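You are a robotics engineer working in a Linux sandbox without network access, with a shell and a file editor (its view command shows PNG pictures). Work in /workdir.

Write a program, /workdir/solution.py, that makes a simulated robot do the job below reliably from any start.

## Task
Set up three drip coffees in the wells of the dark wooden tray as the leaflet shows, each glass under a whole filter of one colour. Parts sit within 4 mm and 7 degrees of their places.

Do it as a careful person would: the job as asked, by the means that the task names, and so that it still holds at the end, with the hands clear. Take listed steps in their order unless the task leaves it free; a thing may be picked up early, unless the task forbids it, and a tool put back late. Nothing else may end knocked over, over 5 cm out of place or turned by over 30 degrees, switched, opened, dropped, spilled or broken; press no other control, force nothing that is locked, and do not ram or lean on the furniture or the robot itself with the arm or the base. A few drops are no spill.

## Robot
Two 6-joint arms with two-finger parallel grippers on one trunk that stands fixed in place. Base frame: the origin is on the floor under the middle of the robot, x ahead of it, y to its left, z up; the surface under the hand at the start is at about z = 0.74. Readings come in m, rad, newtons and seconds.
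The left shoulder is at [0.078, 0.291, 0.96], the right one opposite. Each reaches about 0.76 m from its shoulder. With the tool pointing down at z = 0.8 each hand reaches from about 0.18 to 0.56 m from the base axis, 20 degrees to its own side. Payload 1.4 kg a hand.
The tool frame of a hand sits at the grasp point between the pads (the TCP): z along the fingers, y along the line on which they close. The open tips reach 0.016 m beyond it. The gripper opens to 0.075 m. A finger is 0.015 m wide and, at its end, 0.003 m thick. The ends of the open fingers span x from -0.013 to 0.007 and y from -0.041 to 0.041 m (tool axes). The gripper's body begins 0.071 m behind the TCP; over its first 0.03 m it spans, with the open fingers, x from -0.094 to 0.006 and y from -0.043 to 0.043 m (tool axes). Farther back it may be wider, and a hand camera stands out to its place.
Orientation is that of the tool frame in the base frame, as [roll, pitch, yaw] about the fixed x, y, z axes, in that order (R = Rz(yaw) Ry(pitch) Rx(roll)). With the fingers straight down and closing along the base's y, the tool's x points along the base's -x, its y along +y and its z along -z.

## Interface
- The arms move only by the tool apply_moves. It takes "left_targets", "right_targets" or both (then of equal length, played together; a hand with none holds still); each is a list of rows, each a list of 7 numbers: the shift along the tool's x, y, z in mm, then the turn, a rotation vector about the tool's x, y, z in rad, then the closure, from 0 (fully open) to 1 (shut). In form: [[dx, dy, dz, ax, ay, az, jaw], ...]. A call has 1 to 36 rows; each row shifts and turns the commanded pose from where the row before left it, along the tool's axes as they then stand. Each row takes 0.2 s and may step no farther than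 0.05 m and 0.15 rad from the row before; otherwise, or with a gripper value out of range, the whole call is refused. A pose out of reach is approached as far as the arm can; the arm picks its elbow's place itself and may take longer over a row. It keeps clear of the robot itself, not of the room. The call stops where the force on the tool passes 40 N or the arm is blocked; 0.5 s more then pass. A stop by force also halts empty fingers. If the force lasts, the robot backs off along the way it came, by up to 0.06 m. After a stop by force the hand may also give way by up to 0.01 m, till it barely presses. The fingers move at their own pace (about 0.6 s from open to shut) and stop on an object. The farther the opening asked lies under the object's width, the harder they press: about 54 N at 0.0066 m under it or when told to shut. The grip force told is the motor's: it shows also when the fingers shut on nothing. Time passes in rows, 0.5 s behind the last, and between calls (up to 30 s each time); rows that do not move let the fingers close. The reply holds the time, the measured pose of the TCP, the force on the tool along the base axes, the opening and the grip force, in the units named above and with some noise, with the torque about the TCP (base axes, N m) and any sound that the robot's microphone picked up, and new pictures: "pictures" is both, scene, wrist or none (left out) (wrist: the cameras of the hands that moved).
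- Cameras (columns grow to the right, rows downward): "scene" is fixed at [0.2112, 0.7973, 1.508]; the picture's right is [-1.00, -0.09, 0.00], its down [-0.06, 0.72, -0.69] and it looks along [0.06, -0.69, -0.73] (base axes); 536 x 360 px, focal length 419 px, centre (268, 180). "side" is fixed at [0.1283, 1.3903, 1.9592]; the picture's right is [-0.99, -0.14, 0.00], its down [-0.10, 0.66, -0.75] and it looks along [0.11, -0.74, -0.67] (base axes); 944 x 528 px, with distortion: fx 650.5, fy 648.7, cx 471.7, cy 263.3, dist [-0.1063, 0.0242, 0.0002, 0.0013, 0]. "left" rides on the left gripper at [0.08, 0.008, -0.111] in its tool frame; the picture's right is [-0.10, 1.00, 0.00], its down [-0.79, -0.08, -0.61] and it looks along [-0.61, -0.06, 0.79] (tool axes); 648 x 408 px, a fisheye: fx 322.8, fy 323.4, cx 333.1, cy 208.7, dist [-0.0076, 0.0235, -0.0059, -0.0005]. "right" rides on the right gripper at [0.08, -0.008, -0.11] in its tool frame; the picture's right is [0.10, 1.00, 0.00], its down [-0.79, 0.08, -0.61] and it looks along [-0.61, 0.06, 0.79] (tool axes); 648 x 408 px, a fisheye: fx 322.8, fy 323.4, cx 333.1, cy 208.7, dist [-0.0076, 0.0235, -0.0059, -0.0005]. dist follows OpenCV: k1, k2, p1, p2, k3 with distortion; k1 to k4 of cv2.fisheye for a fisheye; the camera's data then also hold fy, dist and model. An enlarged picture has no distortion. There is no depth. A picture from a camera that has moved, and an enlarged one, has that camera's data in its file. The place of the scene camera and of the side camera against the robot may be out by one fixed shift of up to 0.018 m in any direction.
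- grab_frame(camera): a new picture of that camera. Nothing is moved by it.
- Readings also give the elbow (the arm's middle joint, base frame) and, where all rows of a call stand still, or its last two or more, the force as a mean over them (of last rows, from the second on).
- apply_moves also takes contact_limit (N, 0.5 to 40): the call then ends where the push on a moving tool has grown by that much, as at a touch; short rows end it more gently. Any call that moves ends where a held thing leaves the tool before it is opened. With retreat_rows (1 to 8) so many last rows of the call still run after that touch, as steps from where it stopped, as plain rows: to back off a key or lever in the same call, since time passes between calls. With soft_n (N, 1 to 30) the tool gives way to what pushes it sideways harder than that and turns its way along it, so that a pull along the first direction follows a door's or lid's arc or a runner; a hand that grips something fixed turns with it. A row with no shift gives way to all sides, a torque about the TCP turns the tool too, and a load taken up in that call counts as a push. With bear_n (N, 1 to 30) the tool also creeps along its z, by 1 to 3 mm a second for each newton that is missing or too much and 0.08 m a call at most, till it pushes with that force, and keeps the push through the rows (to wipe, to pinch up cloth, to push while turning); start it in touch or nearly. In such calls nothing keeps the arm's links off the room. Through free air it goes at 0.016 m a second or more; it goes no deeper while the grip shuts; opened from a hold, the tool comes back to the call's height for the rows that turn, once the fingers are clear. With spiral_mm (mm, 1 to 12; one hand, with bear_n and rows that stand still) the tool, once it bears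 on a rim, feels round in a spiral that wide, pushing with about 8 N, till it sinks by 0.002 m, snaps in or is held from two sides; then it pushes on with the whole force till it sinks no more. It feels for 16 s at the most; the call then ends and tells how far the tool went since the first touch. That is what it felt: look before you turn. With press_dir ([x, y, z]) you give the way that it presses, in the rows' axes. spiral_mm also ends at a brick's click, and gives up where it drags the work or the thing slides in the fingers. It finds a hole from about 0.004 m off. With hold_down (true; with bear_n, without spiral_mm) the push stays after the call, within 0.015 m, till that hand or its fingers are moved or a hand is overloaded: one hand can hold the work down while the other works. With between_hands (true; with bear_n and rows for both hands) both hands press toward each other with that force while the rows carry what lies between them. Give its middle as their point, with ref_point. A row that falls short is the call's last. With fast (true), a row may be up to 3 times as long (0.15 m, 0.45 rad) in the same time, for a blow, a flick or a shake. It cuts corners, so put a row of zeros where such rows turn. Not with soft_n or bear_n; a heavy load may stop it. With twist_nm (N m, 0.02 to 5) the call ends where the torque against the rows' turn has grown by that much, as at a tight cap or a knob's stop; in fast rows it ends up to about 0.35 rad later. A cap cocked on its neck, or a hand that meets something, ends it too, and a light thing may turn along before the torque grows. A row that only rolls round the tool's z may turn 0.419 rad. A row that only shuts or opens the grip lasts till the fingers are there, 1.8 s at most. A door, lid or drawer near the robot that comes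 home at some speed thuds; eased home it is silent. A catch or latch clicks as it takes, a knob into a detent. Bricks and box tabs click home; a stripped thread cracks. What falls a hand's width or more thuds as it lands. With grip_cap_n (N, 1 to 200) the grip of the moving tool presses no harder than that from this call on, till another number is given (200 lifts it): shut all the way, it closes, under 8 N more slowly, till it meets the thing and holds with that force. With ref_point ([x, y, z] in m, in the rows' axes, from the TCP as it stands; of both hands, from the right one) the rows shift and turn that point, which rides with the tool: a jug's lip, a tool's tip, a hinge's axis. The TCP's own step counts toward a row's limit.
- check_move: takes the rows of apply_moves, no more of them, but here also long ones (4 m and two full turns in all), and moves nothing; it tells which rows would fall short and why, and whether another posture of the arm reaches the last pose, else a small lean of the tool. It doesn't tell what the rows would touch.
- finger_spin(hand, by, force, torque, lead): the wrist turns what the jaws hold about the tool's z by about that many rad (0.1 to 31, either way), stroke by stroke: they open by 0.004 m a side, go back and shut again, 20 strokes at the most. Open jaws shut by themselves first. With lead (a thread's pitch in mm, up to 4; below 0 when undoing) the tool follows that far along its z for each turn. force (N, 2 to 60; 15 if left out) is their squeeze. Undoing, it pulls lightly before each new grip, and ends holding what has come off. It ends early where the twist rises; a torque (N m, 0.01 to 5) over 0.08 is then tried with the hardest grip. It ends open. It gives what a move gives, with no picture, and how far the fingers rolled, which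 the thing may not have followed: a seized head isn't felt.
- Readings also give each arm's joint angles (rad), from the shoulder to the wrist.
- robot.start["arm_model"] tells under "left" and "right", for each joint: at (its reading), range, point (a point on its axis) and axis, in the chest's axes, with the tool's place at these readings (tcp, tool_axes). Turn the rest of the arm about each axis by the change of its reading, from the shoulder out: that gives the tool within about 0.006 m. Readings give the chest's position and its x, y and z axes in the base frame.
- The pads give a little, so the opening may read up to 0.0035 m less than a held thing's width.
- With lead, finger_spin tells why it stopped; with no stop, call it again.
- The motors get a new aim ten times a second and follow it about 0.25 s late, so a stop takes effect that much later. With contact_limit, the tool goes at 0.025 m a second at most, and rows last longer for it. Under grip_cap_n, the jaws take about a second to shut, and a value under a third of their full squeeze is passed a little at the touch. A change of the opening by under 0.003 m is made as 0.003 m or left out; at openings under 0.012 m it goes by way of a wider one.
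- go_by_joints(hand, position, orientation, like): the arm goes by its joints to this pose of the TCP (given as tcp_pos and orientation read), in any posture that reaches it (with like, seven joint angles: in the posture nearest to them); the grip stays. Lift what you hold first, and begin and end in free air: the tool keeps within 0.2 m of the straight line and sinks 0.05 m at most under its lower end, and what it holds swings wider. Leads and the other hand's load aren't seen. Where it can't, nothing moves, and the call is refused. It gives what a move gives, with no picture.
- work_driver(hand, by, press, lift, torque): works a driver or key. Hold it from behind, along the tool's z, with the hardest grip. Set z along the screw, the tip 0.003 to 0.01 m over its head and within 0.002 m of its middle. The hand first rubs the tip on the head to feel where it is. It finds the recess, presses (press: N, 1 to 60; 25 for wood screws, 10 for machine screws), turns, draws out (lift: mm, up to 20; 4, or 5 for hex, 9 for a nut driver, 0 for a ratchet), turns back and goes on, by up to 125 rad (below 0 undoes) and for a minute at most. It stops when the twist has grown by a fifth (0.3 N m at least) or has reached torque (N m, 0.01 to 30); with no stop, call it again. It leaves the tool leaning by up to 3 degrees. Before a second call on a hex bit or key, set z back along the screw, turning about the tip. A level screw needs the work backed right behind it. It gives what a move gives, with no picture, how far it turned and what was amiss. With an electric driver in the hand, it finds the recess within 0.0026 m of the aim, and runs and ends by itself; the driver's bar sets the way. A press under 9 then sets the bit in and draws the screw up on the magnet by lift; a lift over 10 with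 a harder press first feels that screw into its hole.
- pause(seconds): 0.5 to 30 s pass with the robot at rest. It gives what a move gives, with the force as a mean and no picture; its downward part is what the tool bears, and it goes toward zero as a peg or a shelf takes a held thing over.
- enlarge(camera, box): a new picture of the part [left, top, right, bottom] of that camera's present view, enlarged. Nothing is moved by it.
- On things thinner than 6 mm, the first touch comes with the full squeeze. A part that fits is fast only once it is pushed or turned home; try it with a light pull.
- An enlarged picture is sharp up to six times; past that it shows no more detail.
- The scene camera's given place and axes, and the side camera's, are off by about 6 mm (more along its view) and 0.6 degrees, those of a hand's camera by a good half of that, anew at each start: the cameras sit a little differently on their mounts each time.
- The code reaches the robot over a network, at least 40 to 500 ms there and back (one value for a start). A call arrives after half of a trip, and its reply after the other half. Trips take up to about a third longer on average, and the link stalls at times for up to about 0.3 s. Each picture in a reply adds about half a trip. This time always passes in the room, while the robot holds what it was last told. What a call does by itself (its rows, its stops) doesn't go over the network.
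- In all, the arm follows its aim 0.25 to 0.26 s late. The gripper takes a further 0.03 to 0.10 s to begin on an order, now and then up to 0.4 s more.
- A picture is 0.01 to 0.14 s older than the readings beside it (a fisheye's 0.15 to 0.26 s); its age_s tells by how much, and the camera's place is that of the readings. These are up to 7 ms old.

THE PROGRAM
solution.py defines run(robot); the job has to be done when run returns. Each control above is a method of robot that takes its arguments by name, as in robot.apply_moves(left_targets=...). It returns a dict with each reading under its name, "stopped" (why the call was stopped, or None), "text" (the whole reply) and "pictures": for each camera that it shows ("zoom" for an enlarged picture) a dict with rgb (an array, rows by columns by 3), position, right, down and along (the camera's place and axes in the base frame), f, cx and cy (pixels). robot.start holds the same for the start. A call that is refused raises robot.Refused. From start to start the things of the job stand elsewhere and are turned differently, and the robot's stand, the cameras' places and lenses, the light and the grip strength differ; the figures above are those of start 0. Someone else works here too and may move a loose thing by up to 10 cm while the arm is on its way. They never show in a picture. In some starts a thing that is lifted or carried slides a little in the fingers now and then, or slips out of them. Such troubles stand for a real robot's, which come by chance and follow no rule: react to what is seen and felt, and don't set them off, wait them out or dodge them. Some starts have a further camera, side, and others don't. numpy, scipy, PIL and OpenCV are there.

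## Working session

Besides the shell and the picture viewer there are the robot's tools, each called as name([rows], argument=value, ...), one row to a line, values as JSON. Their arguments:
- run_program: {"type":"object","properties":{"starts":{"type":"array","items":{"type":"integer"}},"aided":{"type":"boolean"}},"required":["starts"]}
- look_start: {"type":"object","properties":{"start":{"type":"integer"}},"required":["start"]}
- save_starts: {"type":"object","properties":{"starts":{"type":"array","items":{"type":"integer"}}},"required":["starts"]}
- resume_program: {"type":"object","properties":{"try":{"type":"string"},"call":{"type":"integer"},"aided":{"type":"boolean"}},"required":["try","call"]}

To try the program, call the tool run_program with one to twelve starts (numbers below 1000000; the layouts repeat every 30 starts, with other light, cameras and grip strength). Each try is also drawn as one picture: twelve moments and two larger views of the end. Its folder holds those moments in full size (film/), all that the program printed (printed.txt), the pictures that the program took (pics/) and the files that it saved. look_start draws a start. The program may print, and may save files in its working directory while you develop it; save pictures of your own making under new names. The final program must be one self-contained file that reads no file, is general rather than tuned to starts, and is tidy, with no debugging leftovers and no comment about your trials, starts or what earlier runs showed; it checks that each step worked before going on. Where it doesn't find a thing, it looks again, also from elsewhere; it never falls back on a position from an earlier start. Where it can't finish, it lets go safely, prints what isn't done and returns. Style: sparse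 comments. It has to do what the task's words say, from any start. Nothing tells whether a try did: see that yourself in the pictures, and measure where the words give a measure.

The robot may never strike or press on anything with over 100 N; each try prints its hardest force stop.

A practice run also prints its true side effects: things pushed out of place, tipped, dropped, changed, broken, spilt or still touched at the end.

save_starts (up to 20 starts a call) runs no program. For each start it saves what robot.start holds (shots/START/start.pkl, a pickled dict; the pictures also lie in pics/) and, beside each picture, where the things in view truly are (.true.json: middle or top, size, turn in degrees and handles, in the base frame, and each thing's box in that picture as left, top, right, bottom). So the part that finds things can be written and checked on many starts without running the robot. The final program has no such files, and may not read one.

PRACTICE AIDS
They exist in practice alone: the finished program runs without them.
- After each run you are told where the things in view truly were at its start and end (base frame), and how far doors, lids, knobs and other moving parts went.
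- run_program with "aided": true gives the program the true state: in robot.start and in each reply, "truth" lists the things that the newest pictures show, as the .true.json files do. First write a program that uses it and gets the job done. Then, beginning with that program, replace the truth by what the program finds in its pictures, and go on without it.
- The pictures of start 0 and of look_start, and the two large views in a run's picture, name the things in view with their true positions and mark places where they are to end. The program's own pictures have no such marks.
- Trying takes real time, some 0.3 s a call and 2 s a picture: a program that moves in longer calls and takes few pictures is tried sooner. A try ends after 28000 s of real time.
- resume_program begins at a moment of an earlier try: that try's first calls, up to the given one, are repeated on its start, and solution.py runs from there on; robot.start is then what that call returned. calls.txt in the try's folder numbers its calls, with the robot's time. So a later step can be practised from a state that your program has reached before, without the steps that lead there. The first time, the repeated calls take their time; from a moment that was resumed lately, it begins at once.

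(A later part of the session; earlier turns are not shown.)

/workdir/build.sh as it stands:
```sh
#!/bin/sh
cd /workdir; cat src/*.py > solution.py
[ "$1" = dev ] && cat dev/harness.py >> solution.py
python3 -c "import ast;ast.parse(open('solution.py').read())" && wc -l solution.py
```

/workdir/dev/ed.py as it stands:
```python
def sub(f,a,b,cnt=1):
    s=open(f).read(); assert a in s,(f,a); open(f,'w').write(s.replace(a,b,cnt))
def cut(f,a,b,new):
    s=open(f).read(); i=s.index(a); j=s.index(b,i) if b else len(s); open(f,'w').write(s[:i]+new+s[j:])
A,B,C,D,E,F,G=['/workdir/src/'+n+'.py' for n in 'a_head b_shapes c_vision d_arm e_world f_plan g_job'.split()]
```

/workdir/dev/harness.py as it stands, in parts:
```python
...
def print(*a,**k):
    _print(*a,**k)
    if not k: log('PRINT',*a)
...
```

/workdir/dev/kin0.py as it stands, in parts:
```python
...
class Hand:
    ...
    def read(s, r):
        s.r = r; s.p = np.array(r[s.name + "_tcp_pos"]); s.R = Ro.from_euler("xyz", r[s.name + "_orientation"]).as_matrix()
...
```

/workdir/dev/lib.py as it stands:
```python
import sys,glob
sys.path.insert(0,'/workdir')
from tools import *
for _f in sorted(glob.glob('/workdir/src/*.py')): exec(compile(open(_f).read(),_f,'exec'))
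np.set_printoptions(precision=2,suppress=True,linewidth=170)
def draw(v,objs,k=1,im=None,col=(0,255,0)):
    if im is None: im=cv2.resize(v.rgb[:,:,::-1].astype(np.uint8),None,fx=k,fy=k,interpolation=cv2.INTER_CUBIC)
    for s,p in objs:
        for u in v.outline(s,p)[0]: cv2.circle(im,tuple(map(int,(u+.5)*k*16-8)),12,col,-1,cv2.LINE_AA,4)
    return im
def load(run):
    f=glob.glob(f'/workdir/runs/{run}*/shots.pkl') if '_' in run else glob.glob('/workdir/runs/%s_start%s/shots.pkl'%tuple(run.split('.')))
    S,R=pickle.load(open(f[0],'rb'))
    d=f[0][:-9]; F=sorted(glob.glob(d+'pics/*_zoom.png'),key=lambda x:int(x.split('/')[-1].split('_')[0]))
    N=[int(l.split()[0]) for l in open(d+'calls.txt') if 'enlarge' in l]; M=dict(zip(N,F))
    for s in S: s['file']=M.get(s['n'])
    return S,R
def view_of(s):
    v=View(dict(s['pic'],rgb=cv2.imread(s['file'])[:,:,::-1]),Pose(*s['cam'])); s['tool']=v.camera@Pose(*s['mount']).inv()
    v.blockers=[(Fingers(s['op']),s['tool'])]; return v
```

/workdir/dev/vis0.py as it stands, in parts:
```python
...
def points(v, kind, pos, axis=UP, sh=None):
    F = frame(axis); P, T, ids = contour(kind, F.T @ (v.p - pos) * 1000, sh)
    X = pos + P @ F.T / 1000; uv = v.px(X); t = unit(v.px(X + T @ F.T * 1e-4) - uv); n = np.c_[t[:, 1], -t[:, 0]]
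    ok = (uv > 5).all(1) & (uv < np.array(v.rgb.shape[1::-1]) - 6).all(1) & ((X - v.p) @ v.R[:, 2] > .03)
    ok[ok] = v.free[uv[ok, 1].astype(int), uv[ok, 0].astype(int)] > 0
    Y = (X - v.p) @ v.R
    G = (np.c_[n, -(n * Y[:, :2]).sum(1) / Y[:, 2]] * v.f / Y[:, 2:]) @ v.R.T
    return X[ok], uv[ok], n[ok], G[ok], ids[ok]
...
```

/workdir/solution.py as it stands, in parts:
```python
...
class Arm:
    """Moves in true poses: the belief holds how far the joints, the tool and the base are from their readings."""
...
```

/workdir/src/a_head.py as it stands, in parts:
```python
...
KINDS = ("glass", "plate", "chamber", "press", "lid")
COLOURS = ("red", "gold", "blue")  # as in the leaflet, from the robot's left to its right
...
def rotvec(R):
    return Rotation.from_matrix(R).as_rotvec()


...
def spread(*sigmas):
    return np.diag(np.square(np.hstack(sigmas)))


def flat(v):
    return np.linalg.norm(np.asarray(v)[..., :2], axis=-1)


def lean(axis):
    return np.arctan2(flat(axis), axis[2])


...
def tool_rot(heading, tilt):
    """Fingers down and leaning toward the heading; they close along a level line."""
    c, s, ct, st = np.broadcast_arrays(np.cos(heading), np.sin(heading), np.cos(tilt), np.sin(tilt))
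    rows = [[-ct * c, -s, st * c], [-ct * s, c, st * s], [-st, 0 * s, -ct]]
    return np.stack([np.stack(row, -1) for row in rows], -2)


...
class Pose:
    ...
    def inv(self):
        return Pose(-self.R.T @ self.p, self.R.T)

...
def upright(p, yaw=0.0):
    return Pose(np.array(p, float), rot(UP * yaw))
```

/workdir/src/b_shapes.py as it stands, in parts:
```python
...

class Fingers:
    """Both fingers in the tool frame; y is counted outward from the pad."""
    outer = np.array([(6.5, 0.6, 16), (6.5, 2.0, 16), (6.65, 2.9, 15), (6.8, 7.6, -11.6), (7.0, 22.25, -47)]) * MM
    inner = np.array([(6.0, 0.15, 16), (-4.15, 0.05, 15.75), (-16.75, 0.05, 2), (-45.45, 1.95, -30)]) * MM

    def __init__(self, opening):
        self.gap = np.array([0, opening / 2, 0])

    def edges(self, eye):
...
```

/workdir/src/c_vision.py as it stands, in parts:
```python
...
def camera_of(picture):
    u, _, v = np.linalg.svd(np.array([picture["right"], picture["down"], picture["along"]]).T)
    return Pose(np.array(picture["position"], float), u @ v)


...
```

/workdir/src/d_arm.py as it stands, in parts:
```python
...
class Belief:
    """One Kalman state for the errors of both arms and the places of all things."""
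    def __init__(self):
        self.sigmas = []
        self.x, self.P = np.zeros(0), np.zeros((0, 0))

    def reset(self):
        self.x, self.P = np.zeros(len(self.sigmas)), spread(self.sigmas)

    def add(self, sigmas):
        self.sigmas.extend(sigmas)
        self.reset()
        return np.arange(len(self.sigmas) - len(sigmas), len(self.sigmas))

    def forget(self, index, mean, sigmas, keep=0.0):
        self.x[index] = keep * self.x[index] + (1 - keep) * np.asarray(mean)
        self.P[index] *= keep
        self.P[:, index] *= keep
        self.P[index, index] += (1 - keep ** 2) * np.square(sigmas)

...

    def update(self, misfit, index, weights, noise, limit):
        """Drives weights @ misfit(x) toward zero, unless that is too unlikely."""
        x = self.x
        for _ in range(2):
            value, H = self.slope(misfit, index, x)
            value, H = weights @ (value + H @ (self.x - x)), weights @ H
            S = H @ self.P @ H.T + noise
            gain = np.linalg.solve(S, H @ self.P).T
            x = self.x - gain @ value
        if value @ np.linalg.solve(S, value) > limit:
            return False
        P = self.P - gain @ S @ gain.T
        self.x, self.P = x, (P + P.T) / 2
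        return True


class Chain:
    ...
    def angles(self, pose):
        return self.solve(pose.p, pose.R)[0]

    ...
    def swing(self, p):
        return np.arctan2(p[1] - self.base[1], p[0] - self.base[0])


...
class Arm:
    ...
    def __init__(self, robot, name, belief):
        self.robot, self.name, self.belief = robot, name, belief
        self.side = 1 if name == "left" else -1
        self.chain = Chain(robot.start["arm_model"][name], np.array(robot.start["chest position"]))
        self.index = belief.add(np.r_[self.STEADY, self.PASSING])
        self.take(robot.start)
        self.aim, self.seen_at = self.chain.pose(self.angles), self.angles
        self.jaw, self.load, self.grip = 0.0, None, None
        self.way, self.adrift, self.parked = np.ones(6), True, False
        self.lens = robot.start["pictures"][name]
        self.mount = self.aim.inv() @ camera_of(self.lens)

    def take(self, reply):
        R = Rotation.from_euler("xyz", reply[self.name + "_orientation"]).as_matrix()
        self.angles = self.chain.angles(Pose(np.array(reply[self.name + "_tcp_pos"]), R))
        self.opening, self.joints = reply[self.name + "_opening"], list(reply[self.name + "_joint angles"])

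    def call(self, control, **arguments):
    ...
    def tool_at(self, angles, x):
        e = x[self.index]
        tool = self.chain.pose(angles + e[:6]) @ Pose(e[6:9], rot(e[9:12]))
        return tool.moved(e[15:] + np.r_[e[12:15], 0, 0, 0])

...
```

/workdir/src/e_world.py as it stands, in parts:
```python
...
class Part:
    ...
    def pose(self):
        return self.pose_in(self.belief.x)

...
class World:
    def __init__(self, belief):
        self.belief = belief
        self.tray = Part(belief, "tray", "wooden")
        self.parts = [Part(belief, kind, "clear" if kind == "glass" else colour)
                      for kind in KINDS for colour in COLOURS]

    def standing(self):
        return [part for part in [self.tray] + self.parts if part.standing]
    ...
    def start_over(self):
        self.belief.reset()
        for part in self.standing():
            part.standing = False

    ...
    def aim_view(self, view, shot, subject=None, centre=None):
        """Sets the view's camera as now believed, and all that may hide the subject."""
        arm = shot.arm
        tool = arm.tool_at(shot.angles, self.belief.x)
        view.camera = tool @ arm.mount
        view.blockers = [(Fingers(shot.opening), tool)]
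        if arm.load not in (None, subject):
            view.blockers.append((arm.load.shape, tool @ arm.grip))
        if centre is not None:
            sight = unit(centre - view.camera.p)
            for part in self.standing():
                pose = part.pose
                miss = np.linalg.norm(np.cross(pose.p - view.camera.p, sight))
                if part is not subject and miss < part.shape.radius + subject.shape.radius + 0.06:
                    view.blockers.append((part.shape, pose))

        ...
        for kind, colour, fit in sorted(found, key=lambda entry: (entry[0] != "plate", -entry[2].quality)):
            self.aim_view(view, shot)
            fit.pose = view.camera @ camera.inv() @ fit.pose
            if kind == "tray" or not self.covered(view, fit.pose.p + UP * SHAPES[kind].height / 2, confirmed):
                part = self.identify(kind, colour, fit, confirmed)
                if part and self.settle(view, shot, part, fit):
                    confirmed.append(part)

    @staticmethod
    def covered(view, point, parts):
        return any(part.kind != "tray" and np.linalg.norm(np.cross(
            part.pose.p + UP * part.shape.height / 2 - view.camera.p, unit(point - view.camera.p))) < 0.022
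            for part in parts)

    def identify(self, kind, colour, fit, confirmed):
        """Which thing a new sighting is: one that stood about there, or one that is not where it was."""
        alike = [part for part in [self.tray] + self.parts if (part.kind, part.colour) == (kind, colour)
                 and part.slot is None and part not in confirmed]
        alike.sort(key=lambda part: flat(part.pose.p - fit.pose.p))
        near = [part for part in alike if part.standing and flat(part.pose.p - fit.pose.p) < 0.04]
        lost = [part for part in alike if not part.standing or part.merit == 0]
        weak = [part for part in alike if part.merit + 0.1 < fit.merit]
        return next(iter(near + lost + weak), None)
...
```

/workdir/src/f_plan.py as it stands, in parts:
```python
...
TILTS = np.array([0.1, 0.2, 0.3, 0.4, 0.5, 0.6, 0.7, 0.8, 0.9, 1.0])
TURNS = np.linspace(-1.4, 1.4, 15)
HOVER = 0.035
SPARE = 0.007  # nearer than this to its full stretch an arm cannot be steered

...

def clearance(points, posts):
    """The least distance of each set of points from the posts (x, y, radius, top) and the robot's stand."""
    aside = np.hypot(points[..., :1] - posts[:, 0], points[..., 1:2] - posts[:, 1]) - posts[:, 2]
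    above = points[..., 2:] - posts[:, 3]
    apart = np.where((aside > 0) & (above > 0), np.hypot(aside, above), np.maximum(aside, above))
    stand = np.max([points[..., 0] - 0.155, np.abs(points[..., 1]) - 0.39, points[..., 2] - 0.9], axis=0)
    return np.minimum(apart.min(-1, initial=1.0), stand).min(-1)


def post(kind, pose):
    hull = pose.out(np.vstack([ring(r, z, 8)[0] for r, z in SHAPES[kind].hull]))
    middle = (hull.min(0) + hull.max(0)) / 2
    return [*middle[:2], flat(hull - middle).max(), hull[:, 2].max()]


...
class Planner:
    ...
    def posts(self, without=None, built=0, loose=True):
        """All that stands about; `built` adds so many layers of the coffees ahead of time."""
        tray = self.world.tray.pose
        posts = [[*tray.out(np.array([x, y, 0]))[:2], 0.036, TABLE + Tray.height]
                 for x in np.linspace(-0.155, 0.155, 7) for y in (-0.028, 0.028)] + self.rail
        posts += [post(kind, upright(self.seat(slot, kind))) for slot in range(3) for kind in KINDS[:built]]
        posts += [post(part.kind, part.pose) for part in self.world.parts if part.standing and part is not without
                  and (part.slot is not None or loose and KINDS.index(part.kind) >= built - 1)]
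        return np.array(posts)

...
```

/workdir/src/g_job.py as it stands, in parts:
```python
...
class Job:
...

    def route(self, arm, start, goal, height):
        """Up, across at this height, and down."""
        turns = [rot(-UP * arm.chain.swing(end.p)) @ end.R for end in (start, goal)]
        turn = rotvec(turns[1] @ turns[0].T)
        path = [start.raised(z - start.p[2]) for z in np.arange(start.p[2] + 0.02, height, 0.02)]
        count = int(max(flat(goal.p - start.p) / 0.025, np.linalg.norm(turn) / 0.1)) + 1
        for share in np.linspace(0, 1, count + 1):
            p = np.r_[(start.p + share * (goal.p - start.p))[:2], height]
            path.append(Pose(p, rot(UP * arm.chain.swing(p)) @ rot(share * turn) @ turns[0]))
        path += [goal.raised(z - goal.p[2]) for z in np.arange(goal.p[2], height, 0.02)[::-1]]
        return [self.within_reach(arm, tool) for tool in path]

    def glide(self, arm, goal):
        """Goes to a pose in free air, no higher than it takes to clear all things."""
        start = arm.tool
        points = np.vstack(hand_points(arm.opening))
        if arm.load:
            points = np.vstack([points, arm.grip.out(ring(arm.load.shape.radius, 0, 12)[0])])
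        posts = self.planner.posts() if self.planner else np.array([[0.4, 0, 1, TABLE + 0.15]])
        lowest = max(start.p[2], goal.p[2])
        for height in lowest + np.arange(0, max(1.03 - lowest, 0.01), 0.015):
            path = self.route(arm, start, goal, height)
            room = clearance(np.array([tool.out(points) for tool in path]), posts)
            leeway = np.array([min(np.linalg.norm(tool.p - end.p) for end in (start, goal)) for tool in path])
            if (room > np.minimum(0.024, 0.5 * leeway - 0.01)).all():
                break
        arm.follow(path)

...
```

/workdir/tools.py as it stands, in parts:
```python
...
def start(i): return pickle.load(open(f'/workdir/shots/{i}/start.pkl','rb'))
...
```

View /workdir/v/show.png

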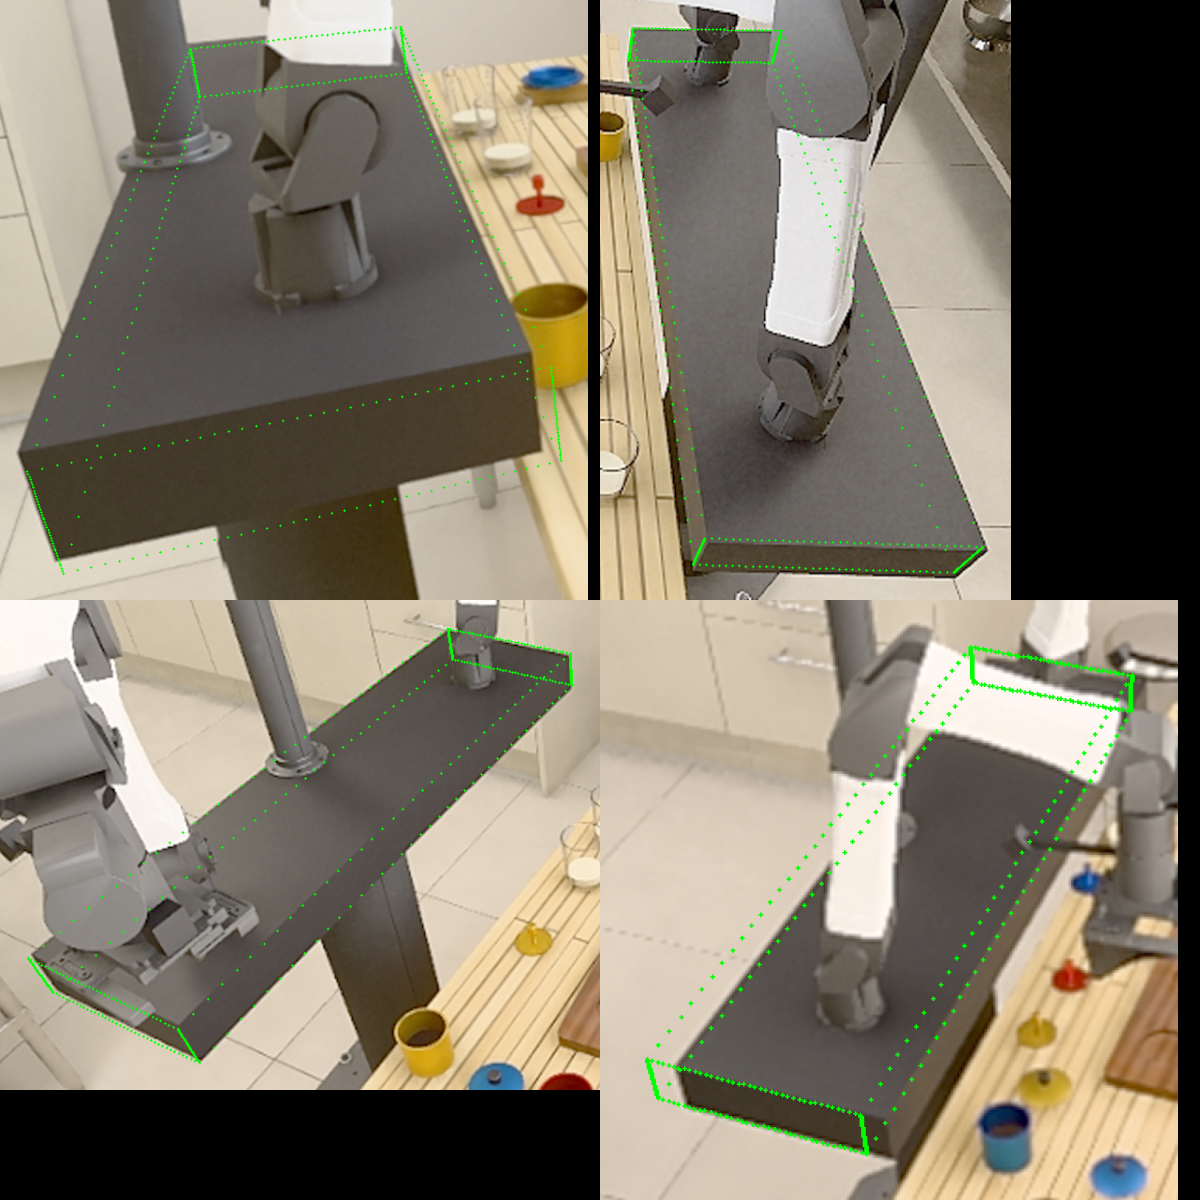

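```bash
cd /workdir && cat > dev/gauge.py <<'E'
from lib import *
class Rob: pass
r=Rob(); r.start=start(0); b=Belief(); arms={n:Arm(r,n,b) for n in('left','right')}
ALL=[]
for run in sys.argv[1:]:
    S,_=load(run); E={'left':[],'right':[]}
    for s in S:
        if s['pic']['f']<600 or s['load']: continue
        tool=Pose(*s['cam'])@Pose(*s['mount']).inv(); read=arms[s['hand']].chain.pose(s['angles'])
        for k,c,p,R,ok,slot in s['parts']:
            if ok and k!='tray' and flat(p-tool.p)<.04:
                T=[t for t in s['truth'] if t['name'].split()[-1]==k and flat(np.array(t['centre'])-p)<.04]
                if T:
                    e=p-[*T[0]['centre'][:2],T[0]['foot_top_z'][0]]; E[s['hand']].append(np.r_[(tool.p-e-read.p)*1e3,np.degrees(rotvec(tool.R@read.R.T)),e*1e3]); ALL.append((run,s['hand'],s['angles'],E[s['hand']][-1],tool.p))
    for h,e in E.items():
        if e: e=np.array(e); print(run,h[0],len(e),'true-read',e[:,:6].mean(0).round(1),'sd',e[:,:3].std(0).round(1),'est-true',e[:,6:8].mean(0).round(1))
pickle.dump(ALL,open('dev/gauge.pkl','wb'))
E
python3 dev/gauge.py 018.36 018.48 019.60 019.61 019.62 019.64 019.65 019.67 019.70 019.74 019.75 019.76 019.77
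```

```text
018.36 l 16 true-read [ 0.8 -0.1 -4.8  2.3  1.4  2.5] sd [1.6 3.7 1.7] est-true [-5.2 12.1]
018.36 r 28 true-read [-1.7  2.6  3.4  1.1 -1.7 -0.7] sd [1.4 2.  0.8] est-true [3.5 9.9]
018.48 l 23 true-read [ 1.2  3.2 -7.4  1.8  2.   2.7] sd [2.  5.5 2. ] est-true [-7.1 10.5]
018.48 r 26 true-read [ 0.3 -0.   0.3  0.5 -0.7  2.1] sd [1.3 1.  2. ] est-true [-0.9  8.8]
019.60 l 27 true-read [ 1.6  1.5 -2.9  0.7  1.3  1.9] sd [2.2 5.6 1.6] est-true [-9.2  8.3]
019.60 r 20 true-read [-0.5 -1.3 -1.2  0.5  0.5 -0.5] sd [1.7 1.9 2.4] est-true [-2.9  8.9]
019.61 l 18 true-read [ 0.4  2.  -4.  -0.4  2.   0.5] sd [1.1 4.7 2.4] est-true [-7.2 10.4]
019.61 r 27 true-read [-1.7  1.3  1.7  2.  -1.2 -2.6] sd [2.9 2.2 1.3] est-true [1.7 9.4]
019.62 l 15 true-read [ 1.5 -1.7 -0.3  4.  -0.6 -0.5] sd [2.5 1.4 0.8] est-true [ 0.4 17.6]
019.62 r 31 true-read [-5.8  4.5  3.5  3.6 -1.7 -3.8] sd [4.9 3.6 1.5] est-true [ 9.5 17.2]
019.64 l 21 true-read [-1.2 -2.3  3.1 -0.1 -2.1 -1.1] sd [1.4 2.4 1.4] est-true [ 7.3 -4.1]
019.64 r 29 true-read [-0.4  0.7  1.3 -0.9 -1.   1.8] sd [0.6 1.  1.1] est-true [ 3.7 -4.9]
019.65 l 41 true-read [ 0.1  4.5 -5.9 -1.8  3.1  1. ] sd [1.9 5.5 1.8] est-true [-12.2  -5.3]
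019.65 r 10 true-read [ 1.6 -5.9 -6.8 -3.5  2.3  5.8] sd [1.3 2.8 3.1] est-true [-14.9  -6.1]
019.67 l 19 true-read [ 1.3 -1.5  1.   2.8 -1.7 -3.3] sd [1.9 2.  1.1] est-true [-1.5  1.1]
019.67 r 25 true-read [-0.7 -5.5 -4.3  1.3  2.8 -4.5] sd [2.4 6.2 1.8] est-true [-5.8  2.2]
019.70 l 19 true-read [ 2.4  4.3 -9.7  2.2  3.1  1.6] sd [3.7 8.  5. ] est-true [-13.5  11.7]
019.70 r 28 true-read [-0.7  0.8  0.9 -0.5 -0.8  0. ] sd [2.  1.2 1.2] est-true [-5.7 10.7]
019.74 l 19 true-read [-0.9 -0.8  1.3 -0.7 -1.   0.7] sd [1.1 1.1 1.9] est-true [5.9 1.7]
019.74 r 24 true-read [-0.9 -0.3  2.6  1.  -1.4  0.3] sd [2.  1.6 1.5] est-true [6.7 0.7]
019.75 l 19 true-read [ 0.4  1.6 -2.1 -1.8  1.4  1.9] sd [1.3 3.1 2.2] est-true [-2.4  0.6]
019.75 r 15 true-read [-0.4  1.3  1.  -0.2 -0.7 -1.1] sd [1.3 1.  0.8] est-true [-0.3 -0.1]
019.76 l 26 true-read [ 0.4 -0.2  0.4  1.2 -0.9 -3.8] sd [1.4 1.3 1. ] est-true [-4.  -8.1]
019.76 r 12 true-read [ 1.8 -1.6 -7.8 -1.2  3.7  1.1] sd [4.1 9.8 3.9] est-true [-17.1  -7.4]
019.77 l 36 true-read [ 2.3  0.9 -1.5  1.5 -0.  -2.6] sd [3.3 2.6 2. ] est-true [-0.8 13.8]
019.77 r 11 true-read [-3.4  2.   6.7  1.9 -2.6 -0.3] sd [3.7 3.5 2.1] est-true [10.7 15.8]
```

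```bash
cd /workdir && python3 - <<'E'
import sys; sys.path.insert(0,'dev')
from ed import *
cut(D,'        self.sigmas = []','    def forget(','''        self.x, self.P = np.zeros(0), np.zeros((0, 0))

    def add(self, sigmas):
        index = len(self.x) + np.arange(len(sigmas))
        self.x, self.P = np.r_[self.x, np.zeros(len(sigmas))], block_diag(self.P, spread(sigmas))
        return index

''')
sub(D,'def update(self, misfit, index, weights, noise, limit):','def update(self, misfit, index, weights, noise, limit=np.inf):')
sub(D,'''        self.mount = self.aim.inv() @ camera_of(self.lens)
''','''        self.mount = self.aim.inv() @ camera_of(self.lens)
        # taken together, the errors leave the fingertips within millimetres of their reading
        middle = np.array([0.42, 0.1 * self.side, 0.82])
        read = Pose(middle, tool_rot(self.chain.swing(middle), 0.3))
        belief.update(lambda x: self.tool_at(self.chain.angles(read), x) - read, self.index[:15], np.eye(3, 6),
                      spread([0.003] * 3))
''')
sub(E,'''                      for kind in KINDS for colour in COLOURS]
''','''                      for kind in KINDS for colour in COLOURS]
        self.blank = belief.x.copy(), belief.P.copy()
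''')
sub(E,'''        self.belief.reset()
''','''        self.belief.x, self.belief.P = map(np.copy, self.blank)
''')
sub(F,'TURNS = np.linspace(-1.4, 1.4, 15)','TURNS = np.linspace(-2.0, 2.0, 21)')
sub(F,'''SPARE = 0.007''','''STAND = np.array([0.165, 0.44, 0.865])  # how far the robot's cross beam reaches ahead, aside and up
SPARE = 0.007''')
cut(F,'def clearance(points, posts):','def post(','''def gap(*beyond):
    """The distance from a body, given how far a point lies beyond each of its faces."""
    return np.linalg.norm(np.maximum(beyond, 0), axis=0) + np.minimum(np.max(beyond, axis=0), 0)


def stand_gap(points):
    return gap(points[..., 0] - STAND[0], np.abs(points[..., 1]) - STAND[1], points[..., 2] - STAND[2])


def clearance(points, posts):
    """The least distance of each set of points from the posts (x, y, radius, top) and the robot's stand."""
    aside = np.hypot(points[..., :1] - posts[:, 0], points[..., 1:2] - posts[:, 1]) - posts[:, 2]
    return np.minimum(gap(aside, points[..., 2:] - posts[:, 3]).min(-1, initial=1.0), stand_gap(points)).min(-1)


''')
sub(F,'''        posts += [post(kind, upright(self.seat''','''        posts += [[*arm.chain.base[:2], 0.055, 1.0] for arm in self.arms]
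        posts += [post(kind, upright(self.seat''')
E
python3 dev/t_plan.py 13 19 16 0 29 27 11 8; python3 dev/t_survey.py 019.62 019.76 019.69 013.39
```

```text
13 6s gch:R0.1/3.0
19 11s [bpr:R0.8/5.5] [cgl:L0.1/1.0]
16 5s rli:R0.6/3.1
0 6s
29 5s rch:R0.7/3.5
27 6s
11 5s
8 5s
019.62 67s n16 mean [ 4.6 -0.4] sd [0.3 0.3] bad [] unsure []
019.76 69s n16 mean [-4.8  2.8] sd [2.8 1.2] bad [] unsure []
019.69 58s n16 mean [-9.1  0.9] sd [1.  1.2] bad [] unsure ['clear glass']
013.39 58s n16 mean [-9.2  0.8] sd [1.  1.2] bad ['gold filter plate'] unsure ['clear glass', 'gold plate', 'blue press']
```

```bash
cd /workdir && python3 - <<'E'
import sys; sys.path.insert(0,'dev')
from ed import *
sub(F,'''STAND = np.array([0.165, 0.44, 0.865])  # how far the robot's cross beam reaches ahead, aside and up
''','')
cut(F,'def gap(*beyond):','def clearance(','')
sub(F,'stand_gap(points)','Stand.gap(points)')
sub(A,'def lean(axis):','''def gap(*beyond):
    """The distance from a body, given how far a point lies beyond each of its faces."""
    return np.linalg.norm(np.maximum(beyond, 0), axis=0) + np.minimum(np.max(beyond, axis=0), 0)


def lean(axis):''')
sub(B,'class Fingers:','''class Stand:
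    """The beam that carries the arms."""
    front, side, top = 0.165, 0.44, 0.865

    @classmethod
    def gap(cls, points):
        return gap(points[..., 0] - cls.front, np.abs(points[..., 1]) - cls.side, points[..., 2] - cls.top)

    @classmethod
    def hides(cls, points, eye):
        share = np.clip((cls.top - 0.001 - points[:, 2:]) / (eye[2] - points[:, 2:] + 1e-9), 0, 1)
        return cls.gap(points + (eye - points) * share) < 0


class Fingers:''')
sub(E,'view.blockers = [(Fingers(shot.opening), tool)]','view.blockers = [(Fingers(shot.opening), tool), (Stand, upright([0, 0, 0]))]')
cut(G,'            path = self.route(arm, start, goal, height)','            if (room >','''            path = self.route(arm, start, goal, height)
            leeway = np.array([min(np.linalg.norm(tool.p - end.p) for end in (start, goal)) for tool in path])
            path = [self.off_stand(tool, points, 0.7 * most) for tool, most in zip(path, leeway)]
            room = clearance(np.array([tool.out(points) for tool in path]), posts)
''')
sub(G,'    def route(self,','''    @staticmethod
    def off_stand(tool, points, most):
        out = tool.out(points)
        level = (out[:, 2] < Stand.top + 0.02) & (np.abs(out[:, 1]) < Stand.side + 0.02)
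        return Pose(tool.p + [min((Stand.front + 0.028 - out[level, 0]).max(initial=0), most), 0, 0], tool.R)

    def route(self,''')
E
grep -n "gap" src/*.py | cut -c1-130; ./build.sh dev; python3 -c "import solution"
```

```text
src/a_head.py:45:def gap(*beyond):
src/b_shapes.py:94:    def gap(cls, points):
src/b_shapes.py:95:        return gap(points[..., 0] - cls.front, np.abs(points[..., 1]) - cls.side, points[..., 2] - cls.top)
src/b_shapes.py:100:        return cls.gap(points + (eye - points) * share) < 0
src/b_shapes.py:109:        self.gap = np.array([0, opening / 2, 0])
src/b_shapes.py:114:            faces_eye = self.gap[1] - side * eye[1] > 8 * MM
src/b_shapes.py:116:                path = (path + self.gap) * [1, side, 1]
src/b_shapes.py:124:        out, crosses = np.abs(y) - self.gap[1], (t > 0) & (t < 1)
src/b_shapes.py:128:            t = (side * (self.gap[1] - margin) - eye[1]) / (ray[:, 1] + 1e-9)
src/c_vision.py:114:            gap, weight = self.nearest_steps(uv, normal, sigma)
src/c_vision.py:117:            pose = pose.moved(np.linalg.solve(info + loose, motion.T @ (weight * gap) - loose @ (pose - guess)
src/c_vision.py:196:    points = np.vstack([ring(SHAPES[kind].radius + gap, 0, 32)[0] for gap in (0.012, 0.024)])
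src/f_plan.py:40:    gap = opening / 2 / MM
src/f_plan.py:42:               for x in (7, 0.45 * z - 6, 0.9 * z - 19) for y in (gap, gap + thick)]
src/f_plan.py:43:    rest = [(x, side * y, -52) for x in (7, -25, -60, -94) for y in (gap, gap + 24) for side in (1, -1)]
src/f_plan.py:53:    return np.minimum(gap(aside, points[..., 2:] - posts[:, 3]).min(-1, initial=1.0), Stand.gap(points)).min(-1)
1623 solution.py
```

```bash
cd /workdir && sed -i 's/^def gap(\*beyond)/def outside(*beyond)/' src/a_head.py && sed -i 's/return gap(points/return outside(points/; s/def gap(cls/def distance(cls/; s/cls.gap(/cls.distance(/' src/b_shapes.py && sed -i 's/np.minimum(gap(aside/np.minimum(outside(aside/; s/Stand.gap(/Stand.distance(/' src/f_plan.py && ./build.sh dev && python3 dev/t_plan.py 19
```

```text
1623 solution.py
19 9s [bpr:R0.8/5.5] cgl:L0.3/0.0 cgl:L0.3/0.1 [cgl:L0.1/1.0] cgl:R0.3/0.2 rpl:L0.3/0.0 gpl:L0.3/0.0 bpl:L0.5/0.7 gch:R0.3/0.0 rch:R0.4/0.1 bch:R0.2/0.3 bpr:R0.3/0.0 rpr:L0.3/1.0 gpr:R0.1/1.1 bli:R0.3/0.0 rli:R0.4/0.3 gli:R0.3/0.4
```

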